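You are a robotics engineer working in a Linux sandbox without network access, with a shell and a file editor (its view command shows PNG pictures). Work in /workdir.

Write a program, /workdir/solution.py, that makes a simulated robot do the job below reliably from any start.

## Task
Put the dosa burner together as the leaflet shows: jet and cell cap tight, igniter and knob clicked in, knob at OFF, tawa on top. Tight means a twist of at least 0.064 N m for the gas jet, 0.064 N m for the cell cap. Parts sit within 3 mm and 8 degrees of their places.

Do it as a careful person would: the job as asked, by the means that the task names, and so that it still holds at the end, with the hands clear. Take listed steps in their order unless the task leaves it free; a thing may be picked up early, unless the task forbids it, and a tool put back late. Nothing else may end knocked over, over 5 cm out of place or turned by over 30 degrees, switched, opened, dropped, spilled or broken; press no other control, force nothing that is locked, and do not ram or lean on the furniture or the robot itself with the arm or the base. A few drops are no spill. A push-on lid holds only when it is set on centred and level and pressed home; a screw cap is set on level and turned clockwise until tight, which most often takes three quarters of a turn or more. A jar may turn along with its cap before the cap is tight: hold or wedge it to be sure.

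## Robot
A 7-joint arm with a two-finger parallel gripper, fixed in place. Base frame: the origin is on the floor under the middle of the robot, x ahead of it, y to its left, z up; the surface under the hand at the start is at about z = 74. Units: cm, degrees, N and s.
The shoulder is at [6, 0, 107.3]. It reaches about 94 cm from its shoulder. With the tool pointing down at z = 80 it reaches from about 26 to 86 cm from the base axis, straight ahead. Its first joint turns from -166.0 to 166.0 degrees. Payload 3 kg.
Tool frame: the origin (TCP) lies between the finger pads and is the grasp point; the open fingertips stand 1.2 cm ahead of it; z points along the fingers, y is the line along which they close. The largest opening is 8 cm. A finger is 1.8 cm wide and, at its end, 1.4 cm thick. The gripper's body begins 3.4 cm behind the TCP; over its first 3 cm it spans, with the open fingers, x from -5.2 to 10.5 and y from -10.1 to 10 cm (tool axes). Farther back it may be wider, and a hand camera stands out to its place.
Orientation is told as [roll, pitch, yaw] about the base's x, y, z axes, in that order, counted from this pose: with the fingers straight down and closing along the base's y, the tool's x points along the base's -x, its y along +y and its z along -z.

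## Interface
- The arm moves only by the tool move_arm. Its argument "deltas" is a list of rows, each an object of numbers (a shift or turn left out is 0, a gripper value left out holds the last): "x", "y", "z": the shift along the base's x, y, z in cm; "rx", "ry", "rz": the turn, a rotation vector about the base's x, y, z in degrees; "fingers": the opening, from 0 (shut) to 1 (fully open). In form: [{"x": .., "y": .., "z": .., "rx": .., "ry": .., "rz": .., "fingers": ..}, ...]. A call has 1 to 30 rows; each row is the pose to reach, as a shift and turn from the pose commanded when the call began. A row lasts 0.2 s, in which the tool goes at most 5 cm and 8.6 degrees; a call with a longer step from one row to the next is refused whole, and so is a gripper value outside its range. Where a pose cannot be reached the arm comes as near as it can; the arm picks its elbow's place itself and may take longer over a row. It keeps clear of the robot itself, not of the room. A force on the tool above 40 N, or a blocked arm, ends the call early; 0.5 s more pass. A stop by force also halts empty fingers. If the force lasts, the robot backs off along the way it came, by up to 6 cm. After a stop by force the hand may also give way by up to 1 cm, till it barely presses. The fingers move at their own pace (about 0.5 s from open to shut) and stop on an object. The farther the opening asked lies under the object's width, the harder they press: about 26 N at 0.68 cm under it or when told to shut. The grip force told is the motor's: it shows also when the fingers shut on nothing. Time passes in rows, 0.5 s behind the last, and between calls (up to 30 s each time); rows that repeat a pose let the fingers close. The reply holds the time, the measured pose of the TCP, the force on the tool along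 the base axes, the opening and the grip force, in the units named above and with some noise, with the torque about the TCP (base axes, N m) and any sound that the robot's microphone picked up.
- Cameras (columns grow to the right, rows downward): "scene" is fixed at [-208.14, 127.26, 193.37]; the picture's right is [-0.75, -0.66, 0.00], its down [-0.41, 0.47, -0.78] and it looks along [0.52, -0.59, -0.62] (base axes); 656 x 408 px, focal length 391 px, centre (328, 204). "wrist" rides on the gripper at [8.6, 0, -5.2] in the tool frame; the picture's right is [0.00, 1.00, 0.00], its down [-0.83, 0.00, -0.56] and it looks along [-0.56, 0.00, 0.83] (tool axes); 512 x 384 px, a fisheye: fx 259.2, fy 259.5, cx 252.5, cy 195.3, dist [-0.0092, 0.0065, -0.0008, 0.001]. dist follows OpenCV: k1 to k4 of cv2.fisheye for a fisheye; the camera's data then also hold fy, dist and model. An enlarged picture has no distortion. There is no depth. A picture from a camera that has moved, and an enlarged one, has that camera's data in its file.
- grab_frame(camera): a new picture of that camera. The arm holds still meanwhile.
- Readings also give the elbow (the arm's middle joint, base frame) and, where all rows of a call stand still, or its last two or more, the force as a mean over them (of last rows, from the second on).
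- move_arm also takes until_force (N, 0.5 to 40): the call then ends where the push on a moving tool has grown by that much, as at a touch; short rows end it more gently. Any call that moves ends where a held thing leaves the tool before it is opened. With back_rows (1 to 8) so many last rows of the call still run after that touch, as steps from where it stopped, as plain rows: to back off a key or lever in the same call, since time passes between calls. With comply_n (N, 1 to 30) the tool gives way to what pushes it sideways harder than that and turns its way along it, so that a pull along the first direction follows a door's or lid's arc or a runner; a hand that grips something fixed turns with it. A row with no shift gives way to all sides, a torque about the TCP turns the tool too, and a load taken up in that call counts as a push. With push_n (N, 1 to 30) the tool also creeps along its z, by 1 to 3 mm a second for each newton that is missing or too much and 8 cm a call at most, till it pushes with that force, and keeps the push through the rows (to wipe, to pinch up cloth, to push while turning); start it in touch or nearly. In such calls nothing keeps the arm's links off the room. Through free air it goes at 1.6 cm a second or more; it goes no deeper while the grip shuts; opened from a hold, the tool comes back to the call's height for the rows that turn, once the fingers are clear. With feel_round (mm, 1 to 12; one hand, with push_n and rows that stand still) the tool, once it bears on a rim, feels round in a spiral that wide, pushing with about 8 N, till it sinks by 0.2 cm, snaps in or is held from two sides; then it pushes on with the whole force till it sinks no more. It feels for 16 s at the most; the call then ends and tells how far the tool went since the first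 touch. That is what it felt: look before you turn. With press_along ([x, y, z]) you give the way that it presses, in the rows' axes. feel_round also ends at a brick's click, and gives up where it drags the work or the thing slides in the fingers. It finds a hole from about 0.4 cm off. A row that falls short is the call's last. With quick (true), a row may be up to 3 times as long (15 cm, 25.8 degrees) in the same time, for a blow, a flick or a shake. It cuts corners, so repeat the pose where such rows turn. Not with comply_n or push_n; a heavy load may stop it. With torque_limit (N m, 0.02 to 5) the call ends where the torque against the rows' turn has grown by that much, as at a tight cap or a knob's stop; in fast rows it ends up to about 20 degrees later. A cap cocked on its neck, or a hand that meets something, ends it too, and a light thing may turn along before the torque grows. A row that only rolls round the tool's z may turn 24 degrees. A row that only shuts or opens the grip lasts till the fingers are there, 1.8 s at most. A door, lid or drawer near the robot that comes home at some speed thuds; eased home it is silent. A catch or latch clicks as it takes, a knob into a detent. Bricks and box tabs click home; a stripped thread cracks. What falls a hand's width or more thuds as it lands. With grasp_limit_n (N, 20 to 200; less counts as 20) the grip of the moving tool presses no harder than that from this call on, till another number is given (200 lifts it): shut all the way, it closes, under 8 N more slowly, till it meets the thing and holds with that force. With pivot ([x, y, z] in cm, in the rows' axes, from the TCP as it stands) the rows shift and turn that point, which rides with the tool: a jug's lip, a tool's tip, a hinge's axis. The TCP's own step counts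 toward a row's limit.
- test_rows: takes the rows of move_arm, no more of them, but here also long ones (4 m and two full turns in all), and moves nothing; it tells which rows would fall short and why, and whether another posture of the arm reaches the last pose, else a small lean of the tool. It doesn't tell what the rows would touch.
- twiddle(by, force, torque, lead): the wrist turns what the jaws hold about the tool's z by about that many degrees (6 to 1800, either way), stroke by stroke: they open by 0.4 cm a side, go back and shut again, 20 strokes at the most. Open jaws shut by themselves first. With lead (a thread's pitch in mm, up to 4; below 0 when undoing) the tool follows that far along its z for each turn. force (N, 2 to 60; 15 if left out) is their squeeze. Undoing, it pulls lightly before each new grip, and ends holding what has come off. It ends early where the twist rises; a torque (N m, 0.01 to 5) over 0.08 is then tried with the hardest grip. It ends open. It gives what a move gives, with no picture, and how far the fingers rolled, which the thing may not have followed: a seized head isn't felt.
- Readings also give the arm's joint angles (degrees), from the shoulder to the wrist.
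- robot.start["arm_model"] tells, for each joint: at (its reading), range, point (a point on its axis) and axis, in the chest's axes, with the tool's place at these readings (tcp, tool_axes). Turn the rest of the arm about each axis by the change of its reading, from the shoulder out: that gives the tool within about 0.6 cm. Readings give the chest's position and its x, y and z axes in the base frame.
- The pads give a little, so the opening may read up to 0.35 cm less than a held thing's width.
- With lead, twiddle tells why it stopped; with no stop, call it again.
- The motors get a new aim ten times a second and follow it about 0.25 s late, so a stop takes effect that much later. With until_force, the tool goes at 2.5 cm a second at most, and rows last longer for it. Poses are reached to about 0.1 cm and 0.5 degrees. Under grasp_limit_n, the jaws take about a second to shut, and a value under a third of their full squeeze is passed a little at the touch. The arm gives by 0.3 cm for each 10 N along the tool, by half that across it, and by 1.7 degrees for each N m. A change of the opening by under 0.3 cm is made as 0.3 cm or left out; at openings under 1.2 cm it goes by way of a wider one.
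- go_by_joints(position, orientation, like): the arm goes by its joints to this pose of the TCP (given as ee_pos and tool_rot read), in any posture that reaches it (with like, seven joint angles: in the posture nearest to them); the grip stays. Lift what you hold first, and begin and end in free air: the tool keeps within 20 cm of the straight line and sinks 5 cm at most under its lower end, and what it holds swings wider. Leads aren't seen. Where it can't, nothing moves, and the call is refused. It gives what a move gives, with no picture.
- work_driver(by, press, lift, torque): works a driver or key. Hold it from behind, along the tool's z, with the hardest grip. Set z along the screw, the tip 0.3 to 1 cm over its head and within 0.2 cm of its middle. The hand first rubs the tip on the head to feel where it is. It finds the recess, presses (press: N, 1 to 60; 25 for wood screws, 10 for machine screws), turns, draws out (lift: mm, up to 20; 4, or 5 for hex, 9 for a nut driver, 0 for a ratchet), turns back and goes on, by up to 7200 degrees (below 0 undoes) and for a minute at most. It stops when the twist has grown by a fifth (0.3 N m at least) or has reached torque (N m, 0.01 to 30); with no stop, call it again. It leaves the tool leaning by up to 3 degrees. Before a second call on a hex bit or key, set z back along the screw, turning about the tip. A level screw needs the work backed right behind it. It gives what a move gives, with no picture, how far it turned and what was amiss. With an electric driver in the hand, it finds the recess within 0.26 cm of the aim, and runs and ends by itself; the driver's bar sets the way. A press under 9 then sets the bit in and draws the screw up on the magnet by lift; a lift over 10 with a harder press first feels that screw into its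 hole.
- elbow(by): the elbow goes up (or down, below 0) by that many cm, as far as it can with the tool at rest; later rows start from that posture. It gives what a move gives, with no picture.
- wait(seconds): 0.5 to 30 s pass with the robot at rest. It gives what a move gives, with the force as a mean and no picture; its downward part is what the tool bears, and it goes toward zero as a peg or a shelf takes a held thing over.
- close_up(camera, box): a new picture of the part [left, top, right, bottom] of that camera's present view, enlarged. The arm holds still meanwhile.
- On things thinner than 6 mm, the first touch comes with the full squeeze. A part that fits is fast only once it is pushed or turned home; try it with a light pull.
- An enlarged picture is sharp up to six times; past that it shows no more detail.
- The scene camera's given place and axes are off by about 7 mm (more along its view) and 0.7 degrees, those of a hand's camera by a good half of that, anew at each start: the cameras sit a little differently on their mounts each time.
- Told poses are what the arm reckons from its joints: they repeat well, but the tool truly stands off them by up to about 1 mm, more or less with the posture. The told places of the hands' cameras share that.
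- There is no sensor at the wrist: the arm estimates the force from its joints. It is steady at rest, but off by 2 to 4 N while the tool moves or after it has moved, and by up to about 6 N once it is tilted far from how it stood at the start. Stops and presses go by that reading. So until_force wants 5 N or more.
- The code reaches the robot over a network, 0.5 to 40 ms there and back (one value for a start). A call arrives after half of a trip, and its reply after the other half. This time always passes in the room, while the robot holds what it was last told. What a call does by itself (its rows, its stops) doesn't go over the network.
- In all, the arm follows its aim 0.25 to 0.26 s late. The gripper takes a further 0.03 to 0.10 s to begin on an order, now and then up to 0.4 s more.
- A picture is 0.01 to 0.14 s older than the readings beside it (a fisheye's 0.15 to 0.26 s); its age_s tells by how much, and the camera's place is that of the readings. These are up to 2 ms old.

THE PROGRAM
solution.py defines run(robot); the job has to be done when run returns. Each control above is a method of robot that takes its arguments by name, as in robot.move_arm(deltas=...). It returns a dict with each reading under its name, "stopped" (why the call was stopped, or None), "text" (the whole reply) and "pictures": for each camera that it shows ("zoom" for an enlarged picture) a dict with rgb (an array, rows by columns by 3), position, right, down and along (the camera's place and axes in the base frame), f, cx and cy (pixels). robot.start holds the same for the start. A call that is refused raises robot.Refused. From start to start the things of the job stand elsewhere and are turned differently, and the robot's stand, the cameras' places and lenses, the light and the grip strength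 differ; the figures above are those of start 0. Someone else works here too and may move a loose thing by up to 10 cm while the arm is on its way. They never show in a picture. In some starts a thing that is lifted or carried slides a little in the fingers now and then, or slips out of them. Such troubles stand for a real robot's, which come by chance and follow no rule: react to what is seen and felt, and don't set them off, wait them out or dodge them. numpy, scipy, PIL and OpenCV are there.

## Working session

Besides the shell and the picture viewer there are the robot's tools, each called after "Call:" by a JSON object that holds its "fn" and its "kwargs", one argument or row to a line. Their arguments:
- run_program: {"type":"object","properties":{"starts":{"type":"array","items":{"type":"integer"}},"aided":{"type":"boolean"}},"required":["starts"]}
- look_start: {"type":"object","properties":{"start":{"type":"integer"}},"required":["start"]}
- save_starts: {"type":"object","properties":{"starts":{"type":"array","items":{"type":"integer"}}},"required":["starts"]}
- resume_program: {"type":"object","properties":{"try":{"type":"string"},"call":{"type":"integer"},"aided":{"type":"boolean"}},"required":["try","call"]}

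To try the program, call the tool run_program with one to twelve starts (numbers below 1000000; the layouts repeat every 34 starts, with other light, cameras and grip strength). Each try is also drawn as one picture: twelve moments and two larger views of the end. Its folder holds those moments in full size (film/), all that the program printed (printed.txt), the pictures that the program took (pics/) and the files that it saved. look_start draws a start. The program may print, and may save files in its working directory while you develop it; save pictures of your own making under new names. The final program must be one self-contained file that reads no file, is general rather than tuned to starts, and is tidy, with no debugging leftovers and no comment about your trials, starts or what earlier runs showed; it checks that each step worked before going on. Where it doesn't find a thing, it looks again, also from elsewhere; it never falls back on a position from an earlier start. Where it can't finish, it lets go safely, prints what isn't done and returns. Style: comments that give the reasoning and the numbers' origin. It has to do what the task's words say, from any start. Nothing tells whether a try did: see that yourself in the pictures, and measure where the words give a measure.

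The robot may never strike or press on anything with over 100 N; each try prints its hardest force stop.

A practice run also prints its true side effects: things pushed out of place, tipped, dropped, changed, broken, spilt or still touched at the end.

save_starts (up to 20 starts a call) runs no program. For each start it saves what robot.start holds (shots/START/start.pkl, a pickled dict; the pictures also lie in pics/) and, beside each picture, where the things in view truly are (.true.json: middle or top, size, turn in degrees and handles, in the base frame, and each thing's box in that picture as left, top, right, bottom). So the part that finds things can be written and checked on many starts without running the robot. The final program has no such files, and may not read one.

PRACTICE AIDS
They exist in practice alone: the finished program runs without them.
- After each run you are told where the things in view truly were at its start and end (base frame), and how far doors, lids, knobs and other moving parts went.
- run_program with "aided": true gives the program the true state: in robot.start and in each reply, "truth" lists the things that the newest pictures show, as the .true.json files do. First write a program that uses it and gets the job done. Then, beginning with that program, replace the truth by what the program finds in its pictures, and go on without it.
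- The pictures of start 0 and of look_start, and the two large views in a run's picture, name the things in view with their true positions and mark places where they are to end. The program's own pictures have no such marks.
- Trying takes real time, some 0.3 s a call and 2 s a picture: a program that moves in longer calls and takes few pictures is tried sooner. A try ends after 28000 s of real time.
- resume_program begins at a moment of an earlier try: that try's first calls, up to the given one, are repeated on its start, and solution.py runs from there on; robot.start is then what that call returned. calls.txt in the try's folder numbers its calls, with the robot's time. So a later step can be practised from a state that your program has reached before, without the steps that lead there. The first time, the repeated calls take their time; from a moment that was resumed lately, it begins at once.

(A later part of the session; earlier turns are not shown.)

```bash
cd /workdir; cat dev/src/50*.py dev/src/55*.py
```

```text
# ---------------------------------------------------------------- the arm

SHOULDER = np.array([6.0, 0.0, 107.3])
TIP = 1.2                   # the fingertips stand this far ahead of the TCP
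FULL_WIDTH = 8.0
# The wrist camera in the tool frame, as the robot's description gives it.
CAMERA = Pose((8.6, 0, -5.2), np.column_stack([(0, 1, 0), (-0.827, 0, -0.562), (-0.562, 0, 0.827)]))


class Trouble(Exception):
    """A step did not go as it should."""


class BodyMoved(Trouble):
    """The body has to be found anew."""


def azimuth(p):
    return bearing(p - SHOULDER)


def tool_pose(p, yaw, pitch=0.0):
    """Fingers down, the camera behind them as seen along yaw; pitch > 0 points them ahead."""
    return Pose(p, turn("z", yaw) @ turn("y", -pitch) @ TOOL_DOWN)


def lean_and_yaw(pose):
    """Splits a tool pose into its lean off the vertical (rotation vector) and its yaw. The yaw
    is counted so that it never crosses the last joint's stop, 225 degrees left of the arm."""
    z = pose.R[:, 2]
    lean = unit(np.cross(-UP, z)) * angle_between(-UP, z)
    yaw = bearing(-(from_rotvec(lean).T @ pose.R)[:, 0])
    middle = azimuth(pose.p) + 45
    return lean, middle + wrap(yaw - middle)


def stretch(pose):
    """Distance from shoulder to wrist. By the arm model the wrist lies 20.7 behind the TCP and
    8.8 beside the tool's axis, and the elbow is straight at 71.9."""
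    d = pose((0, 0, -20.7)) - SHOULDER
    along = d @ pose.R[:, 2]
    return float(np.hypot(along, np.sqrt(d @ d - along ** 2) - 8.8))


def reachable(pose):
    twist = lean_and_yaw(pose)[1] - azimuth(pose.p)     # the last joint allows -119 to 209
    return stretch(pose) < 71.0 and -100 < twist < 200


class Arm:
    """Turns goals in the base frame into calls, and keeps the latest readings."""

    def __init__(self, robot):
        self.robot = robot
        self.mount, self.tint = np.zeros(6), np.zeros(2)
        self.clicks = 0             # how many snaps the microphone has picked up
        self.read(robot.start)
        self.aim = self.tool        # the pose last commanded, from which rows count
        self.lens = self.picture().data

    def read(self, reply):
        self.reply = reply
        R = Rotation.from_euler("xyz", reply["tool_rot"], degrees=True).as_matrix() @ TOOL_DOWN
        self.tool = Pose(reply["ee_pos"], R)
        self.width = reply["width"]
        self.clicks += any(sound in str(reply.get("heard", "")) for sound in ("snap", "click"))
        return reply

    def call(self, name, **arguments):
        """A control that leaves the arm at a pose of its own choosing."""
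        reply = self.read(getattr(self.robot, name)(**arguments))
        self.aim = self.tool
        return reply

    def rows(self, poses):
        return [dict(zip(("x", "y", "z", "rx", "ry", "rz"),
                         map(float, np.r_[p.p - self.aim.p, to_rotvec(p.R @ self.aim.R.T)]))) for p in poses]

    def can_follow(self, poses):
        return "every row is in reach" in self.robot.test_rows(deltas=self.rows(poses))["text"]

    def follow(self, poses, width=None, **options):
        """One row for each pose. Returns why the arm stopped early, or None."""
        for first in range(0, len(poses), 20):      # 20 rows stay under half a turn
            batch = poses[first:first + 20]
            rows = self.rows(batch)
            if width is not None:
                for row in rows:
                    row["fingers"] = float(np.clip(width / FULL_WIDTH, 0, 1))
            reply = self.read(self.robot.move_arm(deltas=rows, **options))
            self.aim = batch[-1]
            why = reply["stopped"] or ("the pose is out of reach" if "out of reach" in reply["text"] else None)
            if why or "push_n" in options:
                self.aim = self.tool
            if why:
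                return why
        return None

    def path(self, start, goal, speed, ease=True, pivot=(0, 0, 0)):
        """Rows along a straight line of the tool's point pivot; speed in cm/s."""
        (lean0, yaw0), (lean1, yaw1) = lean_and_yaw(start), lean_and_yaw(goal)
        a, b = start(pivot), goal(pivot)
        degrees = abs(yaw1 - yaw0) + np.linalg.norm(lean1 - lean0)
        rows = max(np.linalg.norm(b - a) / (0.2 * speed), degrees / min(7.5, 0.6 * speed), 1)
        n = int(np.ceil(rows * (1.25 if ease else 1)))
        pace = np.minimum(1, np.minimum(np.arange(n) + 0.5, n - 0.5 - np.arange(n)) / (0.2 * n)) if ease else np.ones(n)
        poses = []
        for s in np.cumsum(pace) / pace.sum():
            R = from_rotvec(lean0 + s * (lean1 - lean0)) @ turn("z", yaw0 + s * (yaw1 - yaw0)) @ TOOL_DOWN
            poses.append(Pose(a + s * (b - a) - R @ pivot, R))
        return poses

    def move(self, *goals, speed=22.0, width=None, pivot=(0, 0, 0)):
        """Through free air, by way of all goals."""
        poses = []
        for goal in goals:
            poses += self.path(poses[-1] if poses else self.aim, goal, speed, pivot=pivot)
        why = self.follow(poses, width)
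        if why:
            raise Trouble(f"the arm stopped on its way: {why}")

    def settle(self):
        """Lets the arm come to rest and takes out what is left of its lag."""
        goal = self.aim
        self.wait()
        if np.linalg.norm(self.tool.p - goal.p) > 0.02 or np.linalg.norm(to_rotvec(self.tool.R @ goal.R.T)) > 0.25:
            self.aim = self.tool
            self.follow([goal] * 3)

    def wait(self, seconds=0.5):
        return self.read(self.robot.wait(seconds=seconds))

    def rest(self):
        """A halt in free air. There the arm stands where it is told, so the count starts afresh."""
        self.wait()
        self.aim = self.tool

    def lower(self, distance, force, speed=0.8):
        """Straight down till the push has grown by force. True if it did."""
        why = self.follow(self.path(self.aim, self.aim.raised(-distance), speed, ease=False), until_force=force)
        if why and "left the tool" in why:
            raise Trouble(why)
        return bool(why)

    def grip(self, width, **options):
        self.follow([self.aim] * 3, width, **options)

    def picture(self):
        picture = self.robot.grab_frame(camera="wrist")["pictures"]["wrist"]
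        return View(picture, self.mount, self.tool, self.width, self.tint)

    def close_up(self, points, margin):
        """An enlarged picture that holds these points and margin cm round them."""
        lens = self.lens
        camera = self.tool @ CAMERA @ Pose(self.mount[3:], from_rotvec(self.mount[:3]))
        q = camera.inv()(np.reshape(points, (-1, 3)))
        uv = np.array([lens["cx"], lens["cy"]]) + lens["f"] * fisheye_map(q, lens["dist"])
        pad = (margin * lens["f"] / np.linalg.norm(q, axis=1))[:, None]
        size = np.array(lens["rgb"].shape[1::-1])
        low, high = (uv - pad).min(0), (uv + pad).max(0)
        half = np.clip((high - low).max() / 2, 40, 180)     # 80 px give the sixfold that is still sharp
        middle = np.clip((low + high) / 2, half, size - half)
        box = [int(v) for v in np.r_[middle - half, middle + half]]
        picture = self.robot.close_up(camera="wrist", box=box)["pictures"]["zoom"]
        return View(picture, self.mount, self.tool, self.width, self.tint)


# ---------------------------------------------------------------- keeping the hand clear

def cloud(shape, pose):
    """Points along all edges of a shape: what a hand coming from above can meet first."""
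    return pose(np.concatenate([p for solid in shape for p, _ in solid.edges(UP * 100, 0.3)]))


def flat_cloud(xs, ys, z):
    return np.array([(x, y, z) for x in xs for y in ys])


SHEET_CLOUD = flat_cloud(np.linspace(-SHEET_X, SHEET_X, 25), np.linspace(SHEET_FRONT, SHEET_BACK, 28), 0)


def hand_outline(width):
    """The hand as seen from ahead: rectangles (x from, to, y from, to) and how far each reaches
    along z. A finger thickens from 1.4 at its tip to 2.7; then come the palm, the box behind it
    and the camera, all from the robot's description."""
    w = width / 2
    fingers = [(-1.0, 1.0, *sorted((s * w, s * (w + thick))), front)
               for thick, front in ((1.5, TIP), (1.75, 0.9), (2.0, 0.3), (2.3, -0.4), (2.7, -1.2)) for s in (-1, 1)]
    return np.array(fingers + [(-2.2, 2.2, -10.2, 10.2, -3.4), (-3.2, 3.2, -10.2, 10.2, -4.4),
                               (-5.2, 0, -4, 4, -4.4), (0, 10.5, -2.5, 2.5, -4.0)])


def clearance(tool, width, points):
    """Least distance of the points from the hand, and from its way in along the tool's z."""
    q = tool.inv()(points)
    q = q[(q[:, 2] < TIP + 3) & (np.abs(q[:, 0] - 2.6) < 11) & (np.abs(q[:, 1]) < 13.5)]
    if not len(q):
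        return 3.0
    box = hand_outline(width)[:, None]
    gaps = np.stack([np.maximum(box[..., 0] - q[:, 0], q[:, 0] - box[..., 1]),
                     np.maximum(box[..., 2] - q[:, 1], q[:, 1] - box[..., 3]), q[:, 2] - box[..., 4]])
    return float(min(3.0, np.min(np.linalg.norm(np.maximum(gaps, 0), axis=0) + np.minimum(gaps.max(0), 0))))


def lowest_point(tool):
    """How far the hand reaches below the TCP."""
    corners = [(x, y, front) for *sides, front in hand_outline(FULL_WIDTH / 2) for x in sides[:2] for y in sides[2:]]
    return -float((np.array(corners) @ tool.R[2]).min())


def room_for(tool, width, points):
    """Clearance of a hand that comes straight down to a pose."""
    heights = (0,) if tool.tilt > 177 else (0, 0.8, 2, 4)
    return min(clearance(tool.raised(h), width, points) for h in heights)


def rating(tool, room):
    """Room counts up to 1 cm, and a touch fourfold. Little twist against the arm is preferred,
    as the camera was calibrated there."""
    twist = lean_and_yaw(tool)[1] - azimuth(tool.p)
    return min(room, 1.0) + 3 * min(room, 0.2) + 0.05 * room - abs(twist) / 500


def near(points, spot, distance):
    return points[np.linalg.norm(points[:, :2] - spot[:2], axis=1) < distance]


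# ---------------------------------------------------------------- ways to take hold

class Grasp(NamedTuple):
    tool: Pose
    width: float        # the opening when shut on the part
    opening: float      # the opening on the way in
    cost: float


def pinch(xy, bottom, yaw, pitch):
    """A tool pose with the pads' front ends beside the point xy and their lowest corner at height bottom."""
    tool = tool_pose((0, 0, 0), yaw, pitch)
    corner = tool((np.copysign(0.9, pitch), 0, TIP))
    contact = tool((0.55 * pitch / 45, 0, 0.85))
    return tool.moved((xy[0] - contact[0], xy[1] - contact[1], bottom - corner[2]))


def is_lying(pose):
    return 45 < pose.tilt < 135


def foot_bearing(pose):
    return bearing(-pose.R[:, 2])


def ground_under(name, pose):
    """The spot under a part's middle at the height of its lowest side."""
    return pose(middle_of(name)) - (UP * radius_of(name) if is_lying(pose) else middle_of(name))


def resting(name, pose):
    """The pose with what is known of resting things put in: a part that is nearly level is
    level, and lies on the table, a board or the sheet if it is nearly there."""
    if abs(wrap(pose.tilt, 90)) > 5:
        return pose
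    spot = ground_under(name, pose)
    if is_lying(pose) or name not in LONG:      # holders raise the long parts
        spot[2] = next((z for z in (TABLE_Z, BOARD_Z, SHEET_Z) if abs(spot[2] - z) < 0.45), spot[2])
    return laid(name, pose, spot, foot_bearing(pose) if is_lying(pose) else pose.yaw)


def laid(name, pose, spot, yaw):
    """The part on a spot, the same side up as in the pose."""
    if is_lying(pose):
        return lying(name, spot, yaw)
    return level(spot, yaw) if pose.tilt < 90 else level(spot + 2 * middle_of(name), yaw) @ Pose(R=turn("x", 180))


def grasps(name, pose):
    """All ways to take a part as it stands. A leaning hand and a narrow opening cost a little,
    so they serve only where reach or room is short."""
    tips, width = HOLDS[name]
    dear = 3 if name in STUBBY else 1       # they can only be screwed on from an upright hand
    leans = [(0, 0)] + [(side * pitch, dear * cost) for pitch, cost in ((12, 0.5), (24, 0.9)) for side in (1, -1)]
    if is_lying(pose):
        # Across the part, where shutting straightens a slight skew, or else by its two ends.
        middle, length = pose(middle_of(name)), 2 * middle_of(name)[2]
        holds = [(pose(middle_of(name) + UP * along), foot_bearing(pose) + flip + skew, width, 1.2 * abs(along) + abs(skew) / 25)
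                 for along in (0, -0.4, 0.4) for flip in (0, 180) for skew in (0, -12, 12, -24, 24)]
        holds += [(middle, foot_bearing(pose) + side, length - 0.1, 1.3) for side in (-90, 90) if name in LONG]
        holds = [(point, point[2] - radius_of(name) + 0.1, *rest) for point, *rest in holds]
    elif name == "stand":
        # One of its four arms near the inner end, so that the stand hangs nearly level.
        holds = [(pose(turn("z", arm) @ (4.7, 0, 0)), pose.p[2] + tips, pose.yaw + arm + flip, width, 0)
                 for arm in (45, 135, 225, 315) for flip in (0, 180)]
    elif name == "tawa":
        # The round handle would let 8 N of pan swing down. Held by the flat strap, with the hand
        # leaning 8 degrees, the handle bears on the camera's housing and the pan hangs level.
        holds, leans = [(pose((12.8, 0, 0)), pose.p[2] + tips, pose.yaw + 180, width, 0)], [(8, 0)]
    else:
        yaws = pose.yaw + (np.array([90, 270]) if name == "knob" else np.arange(0, 360, 6))
        spot = ground_under(name, pose)
        holds = [(spot, spot[2] + tips, yaw, width, 0) for yaw in yaws]
    return [Grasp(pinch(point, bottom, yaw, pitch), width, width + spare, cost + lean_cost + spare_cost)
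            for point, bottom, yaw, width, cost in holds for pitch, lean_cost in leans
            for spare, spare_cost in ((1.4, 0), (0.8, 0.45))]


def turning_grasps(name, pose):
    """With the hand leaning 45 degrees ahead; leaning it 45 degrees back then gives the part a quarter
    turn. A long part is taken high up, leaving its foot free to go in. A stubby one is taken with the
    pads' front edge 0.75 from its leading end, so that their corners miss the sheet before and after."""
    width = HOLDS[name][1]
    if name in LONG:
        point = pose(UP * {"igniter": 2.25, "cell": 3.7}[name])
        tool = pinch(point, point[2] - radius_of(name) + 0.1, foot_bearing(pose), 45)
    else:
        point = pose(UP * 0.75) if is_lying(pose) else ground_under(name, pose) + UP * 0.75
        tool = tool_pose(point, foot_bearing(pose) if is_lying(pose) else azimuth(point) + 15, 45) @ Pose((0, 0, -TIP))
    return [Grasp(tool, width, width + 1.4, 0)]
```

```bash
cd /workdir; cat dev/src/60*.py dev/src/70*.py
```

```text
# ---------------------------------------------------------------- knowing where things are

class Bench:
    """What is known of the table, and the looks that keep it up to date."""

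    def __init__(self, arm):
        self.arm = arm
        self.body = None
        self.loose = {}         # name: pose where the part was last seen or let go
        self.fitted = {}        # name: pose in the body's frame
        self.holders = {}       # name of the part: pose of its holder

    # -- what stands in the way of the hand or of the camera

    def landmarks(self):
        return BODY + [Placed(solid, at) for name, at in self.fitted.items() for solid in SHAPES[name]]

    def neighbours(self, name):
        return [(SHAPES[other], pose) for other, pose in self.loose.items() if other != name] + \
               [(HOLDERS[other], pose) for other, pose in self.holders.items()]

    def things(self, name, spot):
        """All but the named part that may hide something near the spot."""
        things = self.neighbours(name) + [(self.landmarks() + CASE, self.body)]
        return [(shape, pose) for shape, pose in things if len(near(cloud(shape, pose), spot, 10))]

    def obstacles(self, name=None, spot=None):
        """Points on all but the named part. Round a spot the sheet is left out, as the fingertips
        are meant to come close to it there."""
        clouds = [cloud(shape, pose) for shape, pose in self.neighbours(name)]
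        sheet = self.body(SHEET_CLOUD)
        if spot is not None:
            sheet = sheet[np.linalg.norm(sheet - spot, axis=1) > 4]
        points = np.concatenate(clouds + [cloud(self.landmarks(), self.body), sheet])
        return points if spot is None else near(points, spot, 30)

    def over_sheet(self, points, margin=0.0):
        q = self.body.inv()(points)
        return (np.abs(q[..., 0]) < SHEET_X + margin) & (q[..., 1] > SHEET_FRONT - margin) & (q[..., 1] < SHEET_BACK + margin)

    def travel(self, goal, width=None, load=None):
        """Up, across and down, no higher than it takes. load: (name, pose in the tool) of a held part."""
        arm, start = self.arm, self.arm.aim
        points = self.obstacles(load and load[0])
        held = cloud(SHAPES[load[0]], load[1]) if load else np.zeros((1, 3))
        line = goal.p[:2] - start.p[:2]
        share = np.clip((points[:, :2] - start.p[:2]) @ line / (line @ line + 1e-9), 0, 1)
        aside = np.linalg.norm(points[:, :2] - start.p[:2] - share[:, None] * line, axis=1)
        top = points[aside < 3 + max(11, np.linalg.norm(held, axis=1).max()), 2].max(initial=BOARD_Z + 1.2)
        hang = max(max(lowest_point(tool), -(held @ tool.R[2]).min()) for tool in arm.path(start, goal, 22) + [start])
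        z = top + hang + 1.5
        ways = [pose.raised(z - pose.p[2]) for pose in (start, goal) if pose.p[2] < z]
        arm.move(*ways, goal, width=width, speed=15.0 if load else 22.0)
        arm.rest()

    def hover(self, spot, distance, width=None):
        """Brings the hand this far over a spot, which puts the spot in the middle of the picture."""
        points = self.obstacles()
        for more in (0, 4, 8, 12, 16):
            for pitch in (0, 12, 24, 36):
                tool = tool_pose(spot, azimuth(spot), pitch) @ Pose((0, 0, -distance - more))
                if reachable(tool) and clearance(tool, FULL_WIDTH, points) > 1.5:
                    return self.travel(tool, width)
        raise Trouble("the place is out of reach")

    # -- the body

    def find_body(self):
        """Looks round from high up, first ahead of the hand and then to both sides."""
        arm, first = self.arm, azimuth(self.arm.tool.p)
        for reach in (42, 56):
            for aside in (0, 35, -35, 70, -70):
                heading = float(np.clip(first + aside, -150, 150))
                place = SHOULDER * (1, 1, 0) + turn("z", heading) @ (reach, 0, 115)
                arm.move(arm.aim.raised(max(0, 100 - arm.aim.p[2])), tool_pose(place, heading), width=FULL_WIDTH)
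                arm.rest()
                for score, body in body_guesses(arm.picture(), self.landmarks())[:1]:
                    if score > 0.35 and self.confirm_body(body):
                        return
        raise Trouble("the burner's body is not to be seen")

    def body_view(self, body, twist, pitch, height):
        """A close-up of boss, socket, tube and stem from one side."""
        tool = tool_pose((0, 0, 0), body.yaw + 90 + twist, pitch)
        camera = tool @ CAMERA
        axis = camera.R @ unit((0, -0.12, 1))       # a little above the picture's middle, clear of the fingers
        tool = tool.moved(body((0, -6, 0)) + axis * height / axis[2] - camera.p)
        if not reachable(tool):
            return []
        self.arm.move(tool)
        self.arm.rest()
        return [self.arm.close_up(body([(*xy, 0) for xy in (SOCKET_XY, TUBE_XY, STEM_XY)]), 2)]

    def confirm_body(self, body):
        """Fits the body closely. The first time, views from several sides also give the camera's
        true place on its mount, since its errors turn with the hand and the body's do not."""
        arm, shape = self.arm, self.landmarks()
        views = self.body_view(body, 0, 0, 24)
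        body = fitted_body(views, body, shape, 1.0)
        if not views or support(views[0], shape, body)[0] < 0.25:
            return False
        if self.body is None:
            for twist, pitch, height in ((-70, 0, 20), (0, -25, 31), (70, 0, 20), (140, 0, 20)):
                views += self.body_view(body, twist, pitch, height)

            def sights(x):
                for view in views:
                    view.remount(x[3:])
                return [(view, shape, level(body.p + (x[0], x[1], 0), body.yaw + x[2]), ()) for view in views]

            # The mount's spreads are those that the robot's description gives.
            x = adjust(sights, (1, 1, 2, 0.5, 0.5, 0.5, 0.5, 0.5, 0.9), (1, 0.8, 0.6, 0.4, 0.3, 0.2, 0.15, 0.1, 0.07, 0.05))
            if np.median([support(*sight)[0] for sight in sights(x)]) < 0.35:
                return False
            body = sights(x)[0][2]
            arm.mount, arm.tint = x[3:], tint_of(views[0], body)
        self.body = body
        return True

    def refit_body(self, view, others):
        """Follows the body's creep under twisting and pressing, from what a close-up shows of it.
        False if the body should show there and does not."""
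        shape = self.landmarks()
        if support(view, shape, self.body, others)[1] < 25:
            return True
        x = adjust(lambda x: [(view, shape, self.body.moved((*x, 0)), others)], (0.15, 0.15), (0.3, 0.2, 0.1, 0.07, 0.05, 0.03))
        if support(view, shape, self.body.moved((*x, 0)), others)[0] < 0.2:
            return False
        self.body = self.body.moved((*x, 0))
        return True

    # -- loose parts

    def vacant(self, name, points):
        """Which points the part can be at: on the table round the body, short of the leaflet, which
        stands behind y = 26, and not in the place of another part. The stand is an open frame."""
        q = self.body.inv()(points)
        ok = (np.abs(q[..., 0]) < 60) & (np.abs(q[..., 1]) < 25)
        for other, pose in self.loose.items():
            if other != name and "stand" not in (name, other):
                ok &= np.linalg.norm((points - pose(middle_of(other)))[..., :2], axis=-1) > radius_of(other)
        return ok

    def spots(self, view, name):
        """(score, pose) of what looks like the part in a wide picture, best first."""
        found = patches(view, name, BOARD_Z, lambda grid: self.vacant(name, grid) & ~self.over_sheet(grid))
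        if self.over_sheet(view.camera.p, 12):
            found += patches(view, name, SHEET_Z, lambda grid: self.over_sheet(grid, -0.3), count=2)
        tried = [(contrast, identify(view, name, spot, 1.2, self.things(name, spot))) for contrast, spot in found]
        return sorted(((fit.merit * np.sqrt(contrast), fit.pose) for contrast, fit in tried if fit.merit > 0.2),
                      key=lambda f: -f[0])

    def overview(self, x, y):
        """A wide picture of the table round a place in the body's frame; a whole board fits in."""
        self.hover(self.body((x, y - 3, BOARD_Z - SHEET_Z)), 27, FULL_WIDTH)
        return self.arm.picture()

    def survey(self):
        """Both boards. The surest finds take their places first, so that none passes for another part."""
        views = [self.overview(x, -2) for x in (30, -30)]
        for least in (0.3, 0.1):
            found = [(score, name, pose) for name in SEATS if name not in self.loose and name not in self.fitted
                     for view in views for score, pose in self.spots(view, name) if score > least]
            for _, name, pose in sorted(found, key=lambda f: -f[0] * (0.5 if f[1] == "igniter" else 1)):
                if name not in self.loose and self.vacant(name, pose(middle_of(name))):
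                    self.loose[name] = pose

    def review(self, view, but):
        """Checks the other parts that a wide picture shows, and follows those that have been moved."""
        for name in sorted(set(self.loose) - {but}, key=radius_of, reverse=True):
            pose = self.loose[name]
            others = self.things(name, pose.p)
            middle = pose(middle_of(name))[None]
            if np.linalg.norm((middle - view.camera.p)[0, :2]) > 22 or not view.covers(view.project(middle), 12)[0] \
                    or view.behind_hand(middle)[0] or covered(view, middle, others)[0]:
                continue
            old = judged(view, name, refined([view], name, pose, (0.3, 0.3, 0.1, 0, 0, 3), 0.4, others), others).merit
            if old < FOUND:
                for score, new in self.spots(view, name)[:1]:
                    if score > 0.15 and np.linalg.norm(new.p - pose.p) < 14 and judged(view, name, new, others).merit > old + 0.1:
                        self.loose[name] = new

    def examine(self, name, guess):
        """Looks closely at a guess. Returns the part's pose and the close-up, or None."""
        arm, self.loose[name] = self.arm, guess
        self.hover(guess(middle_of(name)), max(10, 2 * radius_of(name)))
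        wide = arm.picture()
        self.review(wide, name)
        view = arm.close_up(cloud(SHAPES[name], guess), 1.8)
        others = self.things(name, guess.p)
        rough = identify(view, name, ground_under(name, guess), 1.2, others).pose
        fit = best_of(judged(view, name, refined([view], name, pose, (0.3, 0.3, 0.25, 2, 2, 3), 0.3, others), others)
                      for pose in (rough, guess))
        if np.linalg.norm((guess.p - self.seat(name).p)[:2]) < 1:
            seated = best_of(self.on_seat(name, view, yaw) for yaw in {guess.yaw, rough.yaw if name in PERIOD else guess.yaw})
            fit = seated if seated.merit > 0.8 * fit.merit else fit
        if fit.merit < FOUND:
            del self.loose[name]
            return None
        self.loose[name] = fit.pose
        if name in HOLDERS:
            self.note_holder(name, fit.pose, wide)
        return fit.pose, view

    def seat(self, name, yaw=None):
        pose = self.body @ level((*SEATS[name].xy, SEATS[name].home), SEATS[name].yaw)
        return pose if yaw is None else level(pose.p, yaw)

    def on_seat(self, name, view, yaw):
        """The fit of a part on its seat. One picture can hardly tell higher from nearer, but most
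        parts have no play sideways there, and the two that have cannot be at another height."""
        if not self.refit_body(view, [(SHAPES[name], self.seat(name, yaw))]):
            raise BodyMoved("the body is not where it was")
        others = self.things(name, self.seat(name).p)
        free = name in ("stand", "tawa")
        spread = (0.3, 0.3, 0.02, 1, 1, 3) if free else (0.02, 0.02, 0.2, 1, 1, 3)
        poses = [refined([view], name, self.seat(name, yaw).raised(h), spread, 0.4 if free else 0.2, others)
                 for h in ((0,) if free else (0, 0.3, 0.6, 0.9))]
        return best_of(judged(view, name, pose, others) for pose in poses)

    def note_holder(self, name, pose, view):
        """A long part stands in its holder or has fallen near it; the fingers must miss the holder."""
        if name in self.holders or pose.p[2] > SHEET_Z - 2:
            return
        spot = Pose((*pose(middle_of(name))[:2], BOARD_Z))
        if is_lying(pose):
            others = [(SHAPES[name], pose)]
            spot = best_shift(view, HOLDERS[name], spot, 4.5, 0.1)[1]
            if support(view, HOLDERS[name], spot, others)[0] < 0.3:
                return
        self.holders[name] = spot

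    def locate(self, name):
        """The part's pose and a close-up of it: where it was last, else wherever wide pictures
        from ever other places show it."""
        last = self.loose.get(name)
        seen = last and self.examine(name, last)
        if seen:
            return seen
        x, y, _ = self.body.inv()(last.p) if last else (0, 0, 0)
        places = [(30, -2), (-30, -2), (0, -4), (36, -13), (-36, -13), (24, 11), (-24, 11), (45, 8), (-45, 8), (0, -18), (0, 14)]
        for place in [(x, y)] + sorted(places, key=lambda p: np.hypot(p[0] - x, p[1] - y)):
            for score, guess in self.spots(self.overview(*place), name)[:2]:
                seen = score > 0.08 and self.examine(name, guess)
                if seen:
                    return seen
        raise Trouble("it is nowhere to be seen")


# ---------------------------------------------------------------- putting it together

TOUCH = 6.0     # N; the force reading is off by up to 4 N on the move
TIGHT = 0.1     # N m; half as much again as the 0.064 asked, and still within the jaws' friction
PRESSES = (15, 23, 30)      # N; push fits take 5 to 25, so no harder than it takes
TURNING_SPOT = (0, -12.3, 0)    # on the sheet's front edge, where the camera can hang lower than the sheet


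class Load(NamedTuple):
    name: str
    pose: Pose          # in the tool frame
    width: float
    origin: Pose        # where it was taken from


class Job:
    def __init__(self, robot):
        self.arm = Arm(robot)
        self.bench = Bench(self.arm)
        self.load = None
        self.fast = set()       # screwed parts that are tight and clicked ones that have clicked
        self.missed = []        # tool poses at which a grasp failed

    # -- choosing

    def seat_poses(self, name, height):
        """Every pose in which the part is right, with its foot at this height."""
        seat = SEATS[name]
        yaws = seat.yaw + np.arange(0, 360, PERIOD[name][0] if name in PERIOD else 8)
        return [self.bench.body @ level((*seat.xy, height), yaw) for yaw in yaws]

    def best_goal(self, name, poses, held, opening):
        """Of the poses for a part held like this, the best for the hand: (rating, pose)."""
        points = self.bench.obstacles(name, poses[0].p)
        tools = [(pose @ held.inv(), pose) for pose in poses]
        rated = [(rating(tool, room_for(tool, opening, points)), pose) for tool, pose in tools if reachable(tool)]
        return max(rated, key=lambda r: r[0], default=(-np.inf, None))

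    def best_grasp(self, name, pose, choices, goals):
        """The grasp with the most room, both here and at one of the goals."""
        points = self.bench.obstacles(name, pose.p)
        rated = []
        for grasp in choices:
            if reachable(grasp.tool):
                failed = sum(np.linalg.norm(tool.p - grasp.tool.p) < 1 and
                             np.linalg.norm(to_rotvec(tool.R @ grasp.tool.R.T)) < 20 for tool in self.missed)
                rated.append((rating(grasp.tool, room_for(grasp.tool, grasp.opening, points)) - grasp.cost - failed, grasp))
        best = -np.inf, None
        for here, grasp in sorted(rated, key=lambda r: -r[0])[:60]:
            if here + 1.75 <= best[0]:      # no goal is rated higher
                break
            there = self.best_goal(name, goals, grasp.tool.inv() @ pose, grasp.width + 0.9)[0] if goals else 0
            if here + there > best[0]:
                best = here + there, grasp
            if len(goals) > 4 and best[1]:      # a round part's goal is the same from any side
                break
        if not best[1]:
            raise Trouble("the hand cannot reach it")
        return best[1]

    # -- taking and letting go

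    def pick(self, name, pose, view, ways, goals):
        """Takes a part in one of the ways(name, pose) from which it can be brought to a goal."""
        arm, bench = self.arm, self.bench
        pose = resting(name, pose)
        grasp = self.best_grasp(name, pose, ways(name, pose), goals)
        # A second look from just above shows that it is still there, and with the first, how high.
        tips = grasp.tool.p[2] - TIP
        above = 2.0 + (0 if name == "tawa" else cloud(SHAPES[name], pose)[:, 2].max() - tips)
        bench.travel(grasp.tool.raised(above), grasp.opening)
        second, others = arm.close_up(cloud(SHAPES[name], pose), 1.2), bench.things(name, pose.p)
        pose = refined([view, second], name, pose, (0.3, 0.3, 0.5, 2, 2, 3), 0.5, others)
        if judged(second, name, pose, others).merit < STILL_THERE:
            raise Trouble("it is no longer where it was")
        pose = bench.loose[name] = resting(name, pose)
        grasp = min((g for g in ways(name, pose) if g.opening == grasp.opening),
                    key=lambda g: np.linalg.norm(g.tool.p - grasp.tool.p) + np.linalg.norm(to_rotvec(g.tool.R @ grasp.tool.R.T)) / 4)
        arm.move(grasp.tool.raised(above - 1), speed=5)
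        if arm.lower(above - 1, TOUCH, 2.5):
            if arm.tool.p[2] > grasp.tool.p[2] + 0.3:
                self.missed.append(grasp.tool)
                raise Trouble("a finger met something on its way down")
            arm.move(arm.aim.raised(0.15), speed=2)
        arm.settle()
        # Shutting centres the part between the fingers; along the pads it stays as it is.
        held = (grasp.tool.inv() @ pose).moved(arm.tool.inv()(grasp.tool.p) * (1, 0, 1))
        arm.grip(0)
        arm.wait()
        if abs(arm.width - grasp.width) > 0.3:
            self.missed.append(grasp.tool)
            arm.grip(grasp.opening)
            raise Trouble(f"the fingers shut to {arm.width:.1f} cm, not {grasp.width:.1f}")
        self.load = Load(name, held, grasp.width, pose)
        arm.move(arm.aim.raised(2), speed=5)

    def release(self):
        """Opens just enough to be free, and rises till the fingers are above the part."""
        arm, load = self.arm, self.load
        pose = self.bench.loose[load.name] = arm.tool @ load.pose
        self.load = None
        arm.grip(load.width + 0.9)
        arm.rest()
        arm.move(arm.aim.raised(max(2, 2.5 + cloud(SHAPES[load.name], pose)[:, 2].max() - arm.aim.p[2])), speed=6)

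    def set_down(self, pose):
        """Lays what is held on a surface and lets go."""
        if pose is None:
            raise Trouble("the hand cannot set it down there")
        self.bench.travel((pose @ self.load.pose.inv()).raised(2), load=self.load)
        self.arm.lower(2.5, TOUCH, 1.5)
        self.release()

    def spot_poses(self, name, pose):
        """The part on the turning spot, the same side up as in the pose. Lying, its foot points away
        from the robot: the wrist manages the 45 degree lean when twisted 10 to 30 degrees to the left."""
        spot = self.bench.body(TURNING_SPOT)
        return [laid(name, pose, spot, azimuth(spot) + twist) for twist in ((12, 20) if is_lying(pose) else range(0, 360, 15))]

    def to_turning_spot(self, pose):
        load = self.load
        self.set_down(self.best_goal(load.name, self.spot_poses(load.name, pose), load.pose, load.width + 0.9)[1])

    def can_be_turned(self, name, pose):
        grasp = turning_grasps(name, resting(name, pose))[0]
        return pose.p[2] > SHEET_Z and room_for(grasp.tool, grasp.opening, self.bench.obstacles(name, pose.p)) > 0.1 \
            and self.arm.can_follow([grasp.tool.raised(5), grasp.tool])

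    def quarter_turn(self, name, pose, view):
        """Turns a stubby part from its head onto its side, or from its side onto its foot."""
        self.pick(name, pose, view, turning_grasps, [])
        tool = self.arm.tool
        turned = tool_pose(tool.p, lean_and_yaw(tool)[1], -45) @ self.load.pose
        self.set_down(turned.moved(self.bench.body(TURNING_SPOT) - ground_under(name, turned)))

    # -- seating

    def sight_in(self):
        """One close-up of the held part over its seat. Both are measured in the same picture,
        so what is left of the camera's error drops out."""
        arm, bench, load = self.arm, self.bench, self.load
        name, pose = load.name, arm.tool @ load.pose
        seat = SEATS[name]
        view = arm.close_up(np.r_[cloud(SHAPES[name], pose), bench.body([(*seat.xy, max(0, seat.home))])], 1.2)
        held = in_hand(view, name, load.pose)
        if held is None:
            raise Trouble("it does not show in the fingers as it should")
        self.load = load._replace(pose=held)
        if not bench.refit_body(view, [(SHAPES[name], arm.tool @ held)]):
            raise BodyMoved("the body is not where it was")

    def insert(self):
        """Brings the held part down into its seat. False if it has to be taken afresh first."""
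        arm, bench, name = self.arm, self.bench, self.load.name
        seat = SEATS[name]
        goal = self.best_goal(name, self.seat_poses(name, seat.let_go), self.load.pose, self.load.width + 0.9)[1]
        goal = bench.body.inv() @ goal
        # A hand that leans reaches lower, so it lets the cell go sooner.
        depth = max(seat.let_go, 0.9 + lowest_point(goal @ self.load.pose.inv()) + goal.p[2] - (goal @ self.load.pose.inv()).p[2]) \
            if name == "cell" else seat.let_go

        def tool_at(height):
            return bench.body @ goal.raised(height - goal.p[2]) @ self.load.pose.inv()

        def foot():
            return (arm.tool @ self.load.pose).p[2] - SHEET_Z

        bench.travel(tool_at(seat.entry + 1.2), load=self.load)
        if name != "tawa":      # its handle blinds the camera
            self.sight_in()
        # A part is screwed on about the tool's own axis, and between strokes the jaws must find it again.
        held = self.load.pose
        if name in PITCH_MM and (held.tilt < 176.5 or abs(held.p[0]) > 0.15 or held.p[2] > TIP + HOLDS[name][0] + 0.35):
            return False
        arm.move(tool_at(seat.entry + 0.5), speed=3)
        arm.settle()
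        touched = arm.lower(seat.entry + 0.5 - depth + (0 if name in LONG else 0.5), TOUCH)
        if touched and foot() > depth + 0.15 and name not in ("stand", "tawa"):
            arm.follow([arm.aim] * 5, push_n=9, feel_round=2, press_along=[0, 0, -1])
            arm.wait()
        if foot() > max(depth + 0.4, seat.entry - 0.3):
            raise Trouble("it does not go in")
        return True

    def reach_round(self, name, pose):
        """Brings the open fingers round a part that stands on its thread."""
        tips, width = HOLDS[name]
        tool = tool_pose(self.bench.seat(name).p * (1, 1, 0) + UP * (pose.p[2] + tips + TIP), self.bench.body.yaw + 90)
        self.bench.travel(tool.raised(3), width + 1.2)
        if self.arm.lower(3, TOUCH, 2):
            raise Trouble("a finger met something on its way down")

    def tighten(self, name):
        """With the fingers round a screwed part: clockwise till the twist rises."""
        arm = self.arm
        self.load, self.bench.loose[name] = None, self.bench.seat(name)
        if name in self.fast:       # tight yet not down: it is cocked and has to start again
            self.fast.remove(name)
            arm.call("twiddle", by=-360, force=30, lead=-PITCH_MM[name])
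        for _ in range(7):      # it takes about three turns; whole turns keep the wrist off its stop
            why = arm.call("twiddle", by=360, force=15, torque=TIGHT, lead=PITCH_MM[name])["stopped"]
            if why:
                break
        arm.move(arm.aim.raised(6), speed=6, width=HOLDS[name][1] + 1.4)
        arm.call("elbow", by=30)        # the strokes let the elbow sag
        if "twist" not in (why or ""):
            raise Trouble("it does not get tight")
        self.fast.add(name)

    def press(self, name, pose):
        """Presses a part home with the fingertips. The igniter's electrode passes between them."""
        arm, (height, opening) = self.arm, CLICKED[name]
        tool = tool_pose(pose(UP * height) + UP * TIP, self.bench.body.yaw + 90)
        self.bench.travel(tool.raised(2), opening)
        arm.move(tool.raised(0.9), speed=4)
        arm.settle()
        if not arm.lower(1.5, TOUCH):
            raise Trouble("the fingers found nothing to press")
        for force in PRESSES:
            arm.follow([arm.aim] * 6, push_n=force)
            if arm.clicks > self.clicks:
                break
        arm.move(arm.aim.raised(4), speed=5)
        arm.rest()
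        if arm.clicks == self.clicks:
            raise Trouble("it does not click")
        self.fast.add(name)

    def faults(self, name, pose):
        """How far a part is off its seat: sideways and too high (cm), tilted and turned (degrees)."""
        seat, at = SEATS[name], self.bench.body.inv() @ pose
        turned = abs(wrap(at.yaw - seat.yaw, PERIOD[name][0])) if name in PERIOD else 0
        return np.array([np.linalg.norm(at(middle_of(name))[:2] - seat.xy), at.p[2] - seat.home, at.tilt, turned])

    def advance(self, name):
        """Looks at the part and takes it one step further. True once it is seen to be right."""
        arm, bench = self.arm, self.bench
        pose, view = bench.locate(name)
        off = self.faults(name, pose)
        # The task allows 0.3 cm and 8 degrees; the rest is left for the error of seeing.
        if np.all(off < (0.2, 0.22, 5, 5)) and (name in self.fast or name not in (*PITCH_MM, *CLICKED)):
            at = bench.body.inv() @ bench.loose.pop(name)
            bench.fitted[name] = level((*SEATS[name].xy, SEATS[name].home), at.yaw)
            return True
        if name in CLICKED and np.all(off < (0.35, 0.5, 10, 8)):
            self.press(name, pose)
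        elif name in PITCH_MM and np.all(off < (0.25, 0.75, 6, 1)):
            self.reach_round(name, pose)
            self.tighten(name)
        elif pose.tilt > 45 and not self.can_be_turned(name, pose):
            self.pick(name, pose, view, grasps, self.spot_poses(name, pose))
            self.to_turning_spot(pose)
        elif pose.tilt > 45 and name in STUBBY:
            self.quarter_turn(name, pose, view)
        else:
            self.mount(name, pose, view)
        return False

    def mount(self, name, pose, view):
        arm, bench = self.arm, self.bench
        self.pick(name, pose, view, turning_grasps if is_lying(pose) else grasps,
                  self.seat_poses(name, max(SEATS[name].let_go, 0)))
        self.fast.discard(name)
        self.clicks = arm.clicks
        if not self.insert():
            self.to_turning_spot(Pose())
        elif name in PITCH_MM:
            self.tighten(name)
        else:
            self.release()
            bench.loose[name] = bench.seat(name, bench.loose[name].yaw)

    def recover(self):
        """Frees the hand after a step has failed: what it still holds goes back where it came from."""
        arm, load = self.arm, self.load
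        arm.rest()
        if load and arm.width > load.width - 0.35 and "left the tool" not in self.last:
            arm.move(arm.aim.raised(2), speed=4)
            self.set_down(load.origin)
        elif load:
            self.load = None
            arm.grip(load.width + 1.4)
            arm.wait(2)
        arm.move(arm.aim.raised(4), speed=6)
        arm.call("elbow", by=30)

    def fit(self, name):
        troubles = 0
        for _ in range(20):
            try:
                if troubles and self.last:
                    self.recover()
                    if self.moved:
                        self.bench.find_body()
                self.last, self.moved = "", False
                if self.advance(name):
                    return True
            except Trouble as trouble:
                print(f"{name}: {trouble}")
                self.last, self.moved = str(trouble), isinstance(trouble, BodyMoved)
                troubles += 1
                if troubles > 3:
                    break
        self.recover()
        return False


def run(robot):
    job = Job(robot)
    job.bench.find_body()
    job.bench.survey()
    for name in SEATS:
        if not job.fit(name):
            print("not done:", name)
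            break
    job.arm.move(job.arm.aim.raised(max(0, 108 - job.arm.aim.p[2])))
```

```bash
cd /workdir; cat dev/trace.py dev/lib.py dev/mont.py; nproc; free -g
```

```text
# ---- DEV ONLY
import pickle, os, time, traceback
np.set_printoptions(suppress=True,precision=2,linewidth=220)
_F=open('trace.txt','w'); _N=[0]; _T={}; _J=[None]
def log(*a): print(*a,file=_F,flush=True)
def brief(r): return ' | '.join(l for l in r['text'].split('\n') if not l.startswith(('chest','elbow','joints allow','joint angles','finger_force','moment')))
class Logged:
    def __init__(s,r): s.r=r; s.start=r.start; s.Refused=r.Refused; s.f=open('log.txt','w'); s.n=0; s.t=0
    def __getattr__(s,name):
        def f(**k):
            r=getattr(s.r,name)(**k); s.n+=1; s.t=r.get('time',s.t)
            for t in r.get('truth',[]) if name in('grab_frame','close_up') else []: _T[t['name'].split()[-1]]=(s.n,t)
            d=k.get('deltas'); a={a:b for a,b in k.items() if a!='deltas'}
            last=d and {a:round(b,2) for a,b in d[-1].items() if abs(b)>.004 or a=='fingers'}
            line=(s.n,name,len(d) if d else '',last or '',a or '','=>',brief(r)[:600] if name not in('grab_frame','close_up') else '',r.get('joint angles',''))
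            print(*line,file=s.f,flush=True)
            if name=='twiddle': log('     ',s.n,'twiddle',r.get('fingers rolled'),r['ee_pos'][2],r['stopped'],r.get('heard',''))
            elif 'push_n' in k or r.get('heard') or (r.get('stopped') and 'until_force' not in k) or (name=='test_rows' and 'every row' not in r['text']): log('     ',s.n,name,a,r.get('ee_pos'),r.get('contact_force'),r.get('heard',''),r.get('stopped') or '',*[l for l in r['text'].split('\n') if not l.startswith(('chest','elbow','joint','finger_force','moment','time','ee_pos','tool_rot','contact','mean f','width','heard','stopped'))])
            return r
        return f
def rel(pose):
    q=_J[0].bench.body.inv()@pose; return f'{q.p} tilt {q.tilt:.1f} yaw {q.yaw if not is_lying(q) else foot_bearing(q):.1f}'
def tru(name):
    n,t=_T.get(name,(0,None))
    if not t or n!=_J[0].arm.robot.n: return ''
    B=_J[0].bench.body; c=np.array(t['centre'],float)
    if name=='tawa': c=c-turn('z',t['yaw'])@(6.6,0,0)
    return f"T {B.inv()(np.r_[c[:2],t['foot_top_z'][0]]).round(1)} {t['tilt']} {wrap(t['yaw']-B.yaw):.0f}"
def keep(view,tag,name,pose,others=(),extra=()):
    n=_J[0].arm.robot.n; sc=(420 if not view.fisheye else 512)/view.rgb.shape[1]
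    im=cv2.resize(view.rgb[...,::-1],None,fx=sc,fy=sc,interpolation=cv2.INTER_AREA); im=(255*(im/255.)**.8).astype(np.uint8)
    for shape,P,o,c in ([(SHAPES[name],pose,others,(0,255,0))] if pose else [])+list(extra):
        for u,v in (view.project(P(seen_edges(view,shape,P,o)[0]))+.5)*sc-.5: cv2.circle(im,(int(round(u)),int(round(v))),1,c,-1)
    cv2.imwrite(f'd{n:03d}_{tag}_{name}.jpg',im)
    d=dict(view.data); d['rgb']=cv2.imencode('.jpg',d['rgb'],[1,95])[1]
    J=_J[0]; b=J.bench; pk=lambda P:(P.p,P.R)
    pickle.dump(dict(pic=d,tool=pk(view.tool),width=view.width,mount=J.arm.mount,tint=J.arm.tint,pose=pose and pk(pose),body=pk(b.body),truth=_T.get(name),
        loose={k:pk(v) for k,v in b.loose.items()},fitted={k:pk(v) for k,v in b.fitted.items()},holders={k:pk(v) for k,v in b.holders.items()},held=J.load and pk(J.load.pose)),open(f'd{n:03d}_{tag}_{name}.pkl','wb'))
def after(owner,fname):
    def deco(g):
        f=getattr(owner,fname) if owner else globals()[fname]
        def w(*a,**k):
            r=f(*a,**k); g(r,*a,**k); return r
        setattr(owner,fname,w) if owner else globals().__setitem__(fname,w)
    return deco
def N(): return _J[0].arm.robot.n
_V=[]
@after(Arm,'close_up')
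def _(r,*a,**k): _V[:]=[r]
@after(Bench,'confirm_body')
def _(r,s,b): log(N(),'body',r,s.body and (s.body.p,round(s.body.yaw,1)),s.arm.mount,s.arm.tint)
@after(Bench,'survey')
def _(r,s): log(N(),'survey',*[f'{k}{s.body.inv()(v.p).round(0)[:2]}' for k,v in s.loose.items()],'MISSING',set(SEATS)-set(s.loose)-set(s.fitted))
@after(Bench,'examine')
def _(r,s,name,guess):
    v=_V[0]; P=r[0] if r else guess; o=s.things(name,P.p)
    log(N(),'exam',name,'' if r else 'NO',rel(P),f'm {judged(v,name,P,o).merit:.2f}',tru(name),'holder '+str(s.body.inv()(s.holders[name].p)) if name in s.holders and P.p[2]<80 else '')
    keep(v,'exam',name,P,o,[(HOLDERS[k],h,(),(0,255,255)) for k,h in s.holders.items()])
_review=Bench.review
def _rv(s,view,but):
    old=dict(s.loose); _review(s,view,but)
    for k,v in s.loose.items():
        if v is not old[k]: log(N(),'  MOVED',k,rel(old[k]),'->',rel(v),tru(k)); keep(view,'moved',k,v)
Bench.review=_rv
_refit=Bench.refit_body
def _rf(s,view,others):
    B=s.body; r=_refit(s,view,others); m=support(view,s.landmarks(),s.body,others); log('      body',r,B.inv()(s.body.p)[:2],f'{m[0]:.2f} n {m[1]}'); return r
Bench.refit_body=_rf
@after(Job,'best_grasp')
def _(g,s,name,pose,*a):
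    l,y=lean_and_yaw(g.tool); log(f'      grasp twist {y-azimuth(g.tool.p):.0f} lean {np.linalg.norm(l):.0f} open {g.opening:.1f} cost {g.cost:.1f} room {room_for(g.tool,g.opening,s.bench.obstacles(name,pose.p)):.2f}')
@after(None,'refined')
def _(pose,views,name,p0,spread,reach,o=()):
    if len(views)==2: log(N(),'look2',name,rel(pose),f'm {judged(views[1],name,pose,o).merit:.2f}'); keep(views[1],'look2',name,pose,o)
@after(Bench,'overview')
def _(v,s,x,y):
    keep(v,'over','all',None); pickle.dump({k:t for k,(n,t) in _T.items()},open(f'd{N():03d}_truth.pkl','wb'))
@after(Job,'pick')
def _(r,s,name,*a): log(N(),'held',name,s.arm.width)
@after(None,'in_hand')
def _(r,view,name,held):
    P=r or held; log(N(),'inhand',name,'' if r else 'NO',P(held.inv().p),to_rotvec(P.R@held.R.T),f'm {judged(view,name,view.tool@P).merit:.2f}')
    b=_J[0].bench; keep(view,'in',name,view.tool@P,(),[(b.landmarks(),b.body,[(SHAPES[name],view.tool@P)],(255,255,0))])
@after(Arm,'lower')
def _(r,s,*a):
    L=_J[0].load
    if L or r: log(N(),'  lower',r,rel(s.tool@L.pose) if L else f'tips {s.tool((0,0,TIP))[2]-SHEET_Z:.2f}',s.reply['contact_force'])
@after(Job,'insert')
def _(r,s): l,y=lean_and_yaw(s.arm.tool); log(N(),'inserted',r,rel(s.arm.tool@s.load.pose),f'twist {y-azimuth(s.arm.tool.p):.0f}')
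@after(Job,'fit')
def _(r,s,name): log(N(),'=====',name,r,f't={s.arm.robot.t:.0f}')
_print=print
def print(*a,**k):
    _print(*a,**k)
    if 'file' not in k: log(N(),'!!!!',*a)
_init=Job.__init__
def _in(s,r): _J[0]=s; _init(s,r)
Job.__init__=_in
_run=run
def run(robot):
    t=time.time()
    try: _run(Logged(robot))
    except Exception: log(traceback.format_exc()); raise
    log('real',time.time()-t,'cpu',time.process_time())
import glob,pickle,sys,types
_src=''.join(open(f).read() for f in sorted(glob.glob('/workdir/dev/src/*.py')))
open('/workdir/dev/built.py','w').write(_src)
from built import *
np.set_printoptions(suppress=True,linewidth=170,precision=3)
def ld(f): return pickle.load(open(f,'rb'))
def overlay(view,items,sc=2,gamma=.75):
    im=cv2.resize(view.rgb[...,::-1],None,fx=sc,fy=sc,interpolation=cv2.INTER_CUBIC)
    im=(255*(im/255.)**gamma).astype(np.uint8)
    for it in items:
        shape,pose=it[:2]
        P,_=seen_edges(view,shape,pose,it[2] if len(it)>2 else ())
        for u,v in (view.project(pose(P))+.5)*sc-.5: cv2.circle(im,(int(round(u)),int(round(v))),1,(0,255,0),-1)
    return im
def sheet(ims,cols,size,out='/workdir/dev/m.png',labels=None):
    L=[]
    for k,i in enumerate(ims):
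        i=cv2.resize(i,(size,int(size*i.shape[0]/i.shape[1])),interpolation=cv2.INTER_AREA)
        if labels: cv2.putText(i,str(labels[k]),(3,13),0,.45,(0,255,255),1)
        L.append(i)
    h=max(i.shape[0] for i in L); L=[np.pad(i,((0,h-i.shape[0]),(0,0),(0,0))) for i in L]
    while len(L)%cols: L.append(np.zeros_like(L[0]))
    cv2.imwrite(out,np.vstack([np.hstack(L[i:i+cols]) for i in range(0,len(L),cols)]))
def true_pose(t):
    n=t['name'].split()[-1]; z=t['foot_top_z'][0]
    P=level((*t['centre'][:2],z),t['yaw'])
    if n=='tawa': P=P@Pose((-6.6,0,0))
    if n=='body': P=level(P((0,1.42,SHEET_Z-z)),t['yaw'])
    if n=='igniter' and t['tilt']>45: P=level(t['centre'],t['yaw'])@Pose((0,0,0),turn('y',-90))@Pose((0,0,-1.7))
    return P
def ldview(f,mount=np.zeros(6)):
    p=ld(f); return View(p['pic'],p.get('mount',mount),Pose(*p['tool']),p['width'])
class FakeArm: pass
def ldd(f):
    """a debug pickle -> view, bench, dict"""
    d=ld(f); p=dict(d['pic']); p['rgb']=cv2.imdecode(p['rgb'],1); v=View(p,d['mount'],Pose(*d['tool']),d['width'],d['tint'])
    a=FakeArm(); a.mount=d['mount']; a.tint=d['tint']; b=Bench(a); b.body=Pose(*d['body'])
    for k in ('loose','fitted','holders'): setattr(b,k,{n:Pose(*x) for n,x in d[k].items()})
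    d['pose']=d['pose'] and Pose(*d['pose']); d['held']=d['held'] and Pose(*d['held'])
    return v,b,d
def rel(b,pose):
    q=b.body.inv()@pose; return f'{q.p.round(2)} tilt {q.tilt:.1f} yaw {q.yaw if not is_lying(q) else foot_bearing(q):.1f}'
import sys,cv2,numpy as np
# mont.py out cols size rot files...
out,cols,size,rot=sys.argv[1],int(sys.argv[2]),int(sys.argv[3]),int(sys.argv[4])
L=[]
for f in sys.argv[5:]:
    im=cv2.imread(f)
    if im is None: print('missing',f); continue
    if rot: im=im[::-1,::-1]
    im=cv2.resize(im,(size,int(size*im.shape[0]/im.shape[1])),interpolation=cv2.INTER_AREA if size<im.shape[1] else cv2.INTER_CUBIC)
    cv2.putText(im,f.split('/')[-1][:-4][:28],(3,12),0,0.42,(0,255,255),1)
    L.append(im)
h=max(i.shape[0] for i in L); L=[np.pad(i,((0,h-i.shape[0]),(0,0),(0,0))) for i in L]
while len(L)%cols: L.append(np.zeros_like(L[0]))
cv2.imwrite(out,np.vstack([np.hstack(L[i:i+cols]) for i in range(0,len(L),cols)]))
2
               total        used        free      shared  buff/cache   available
Mem:               3           0           3           0           0           3
Swap:              0           0           0
```

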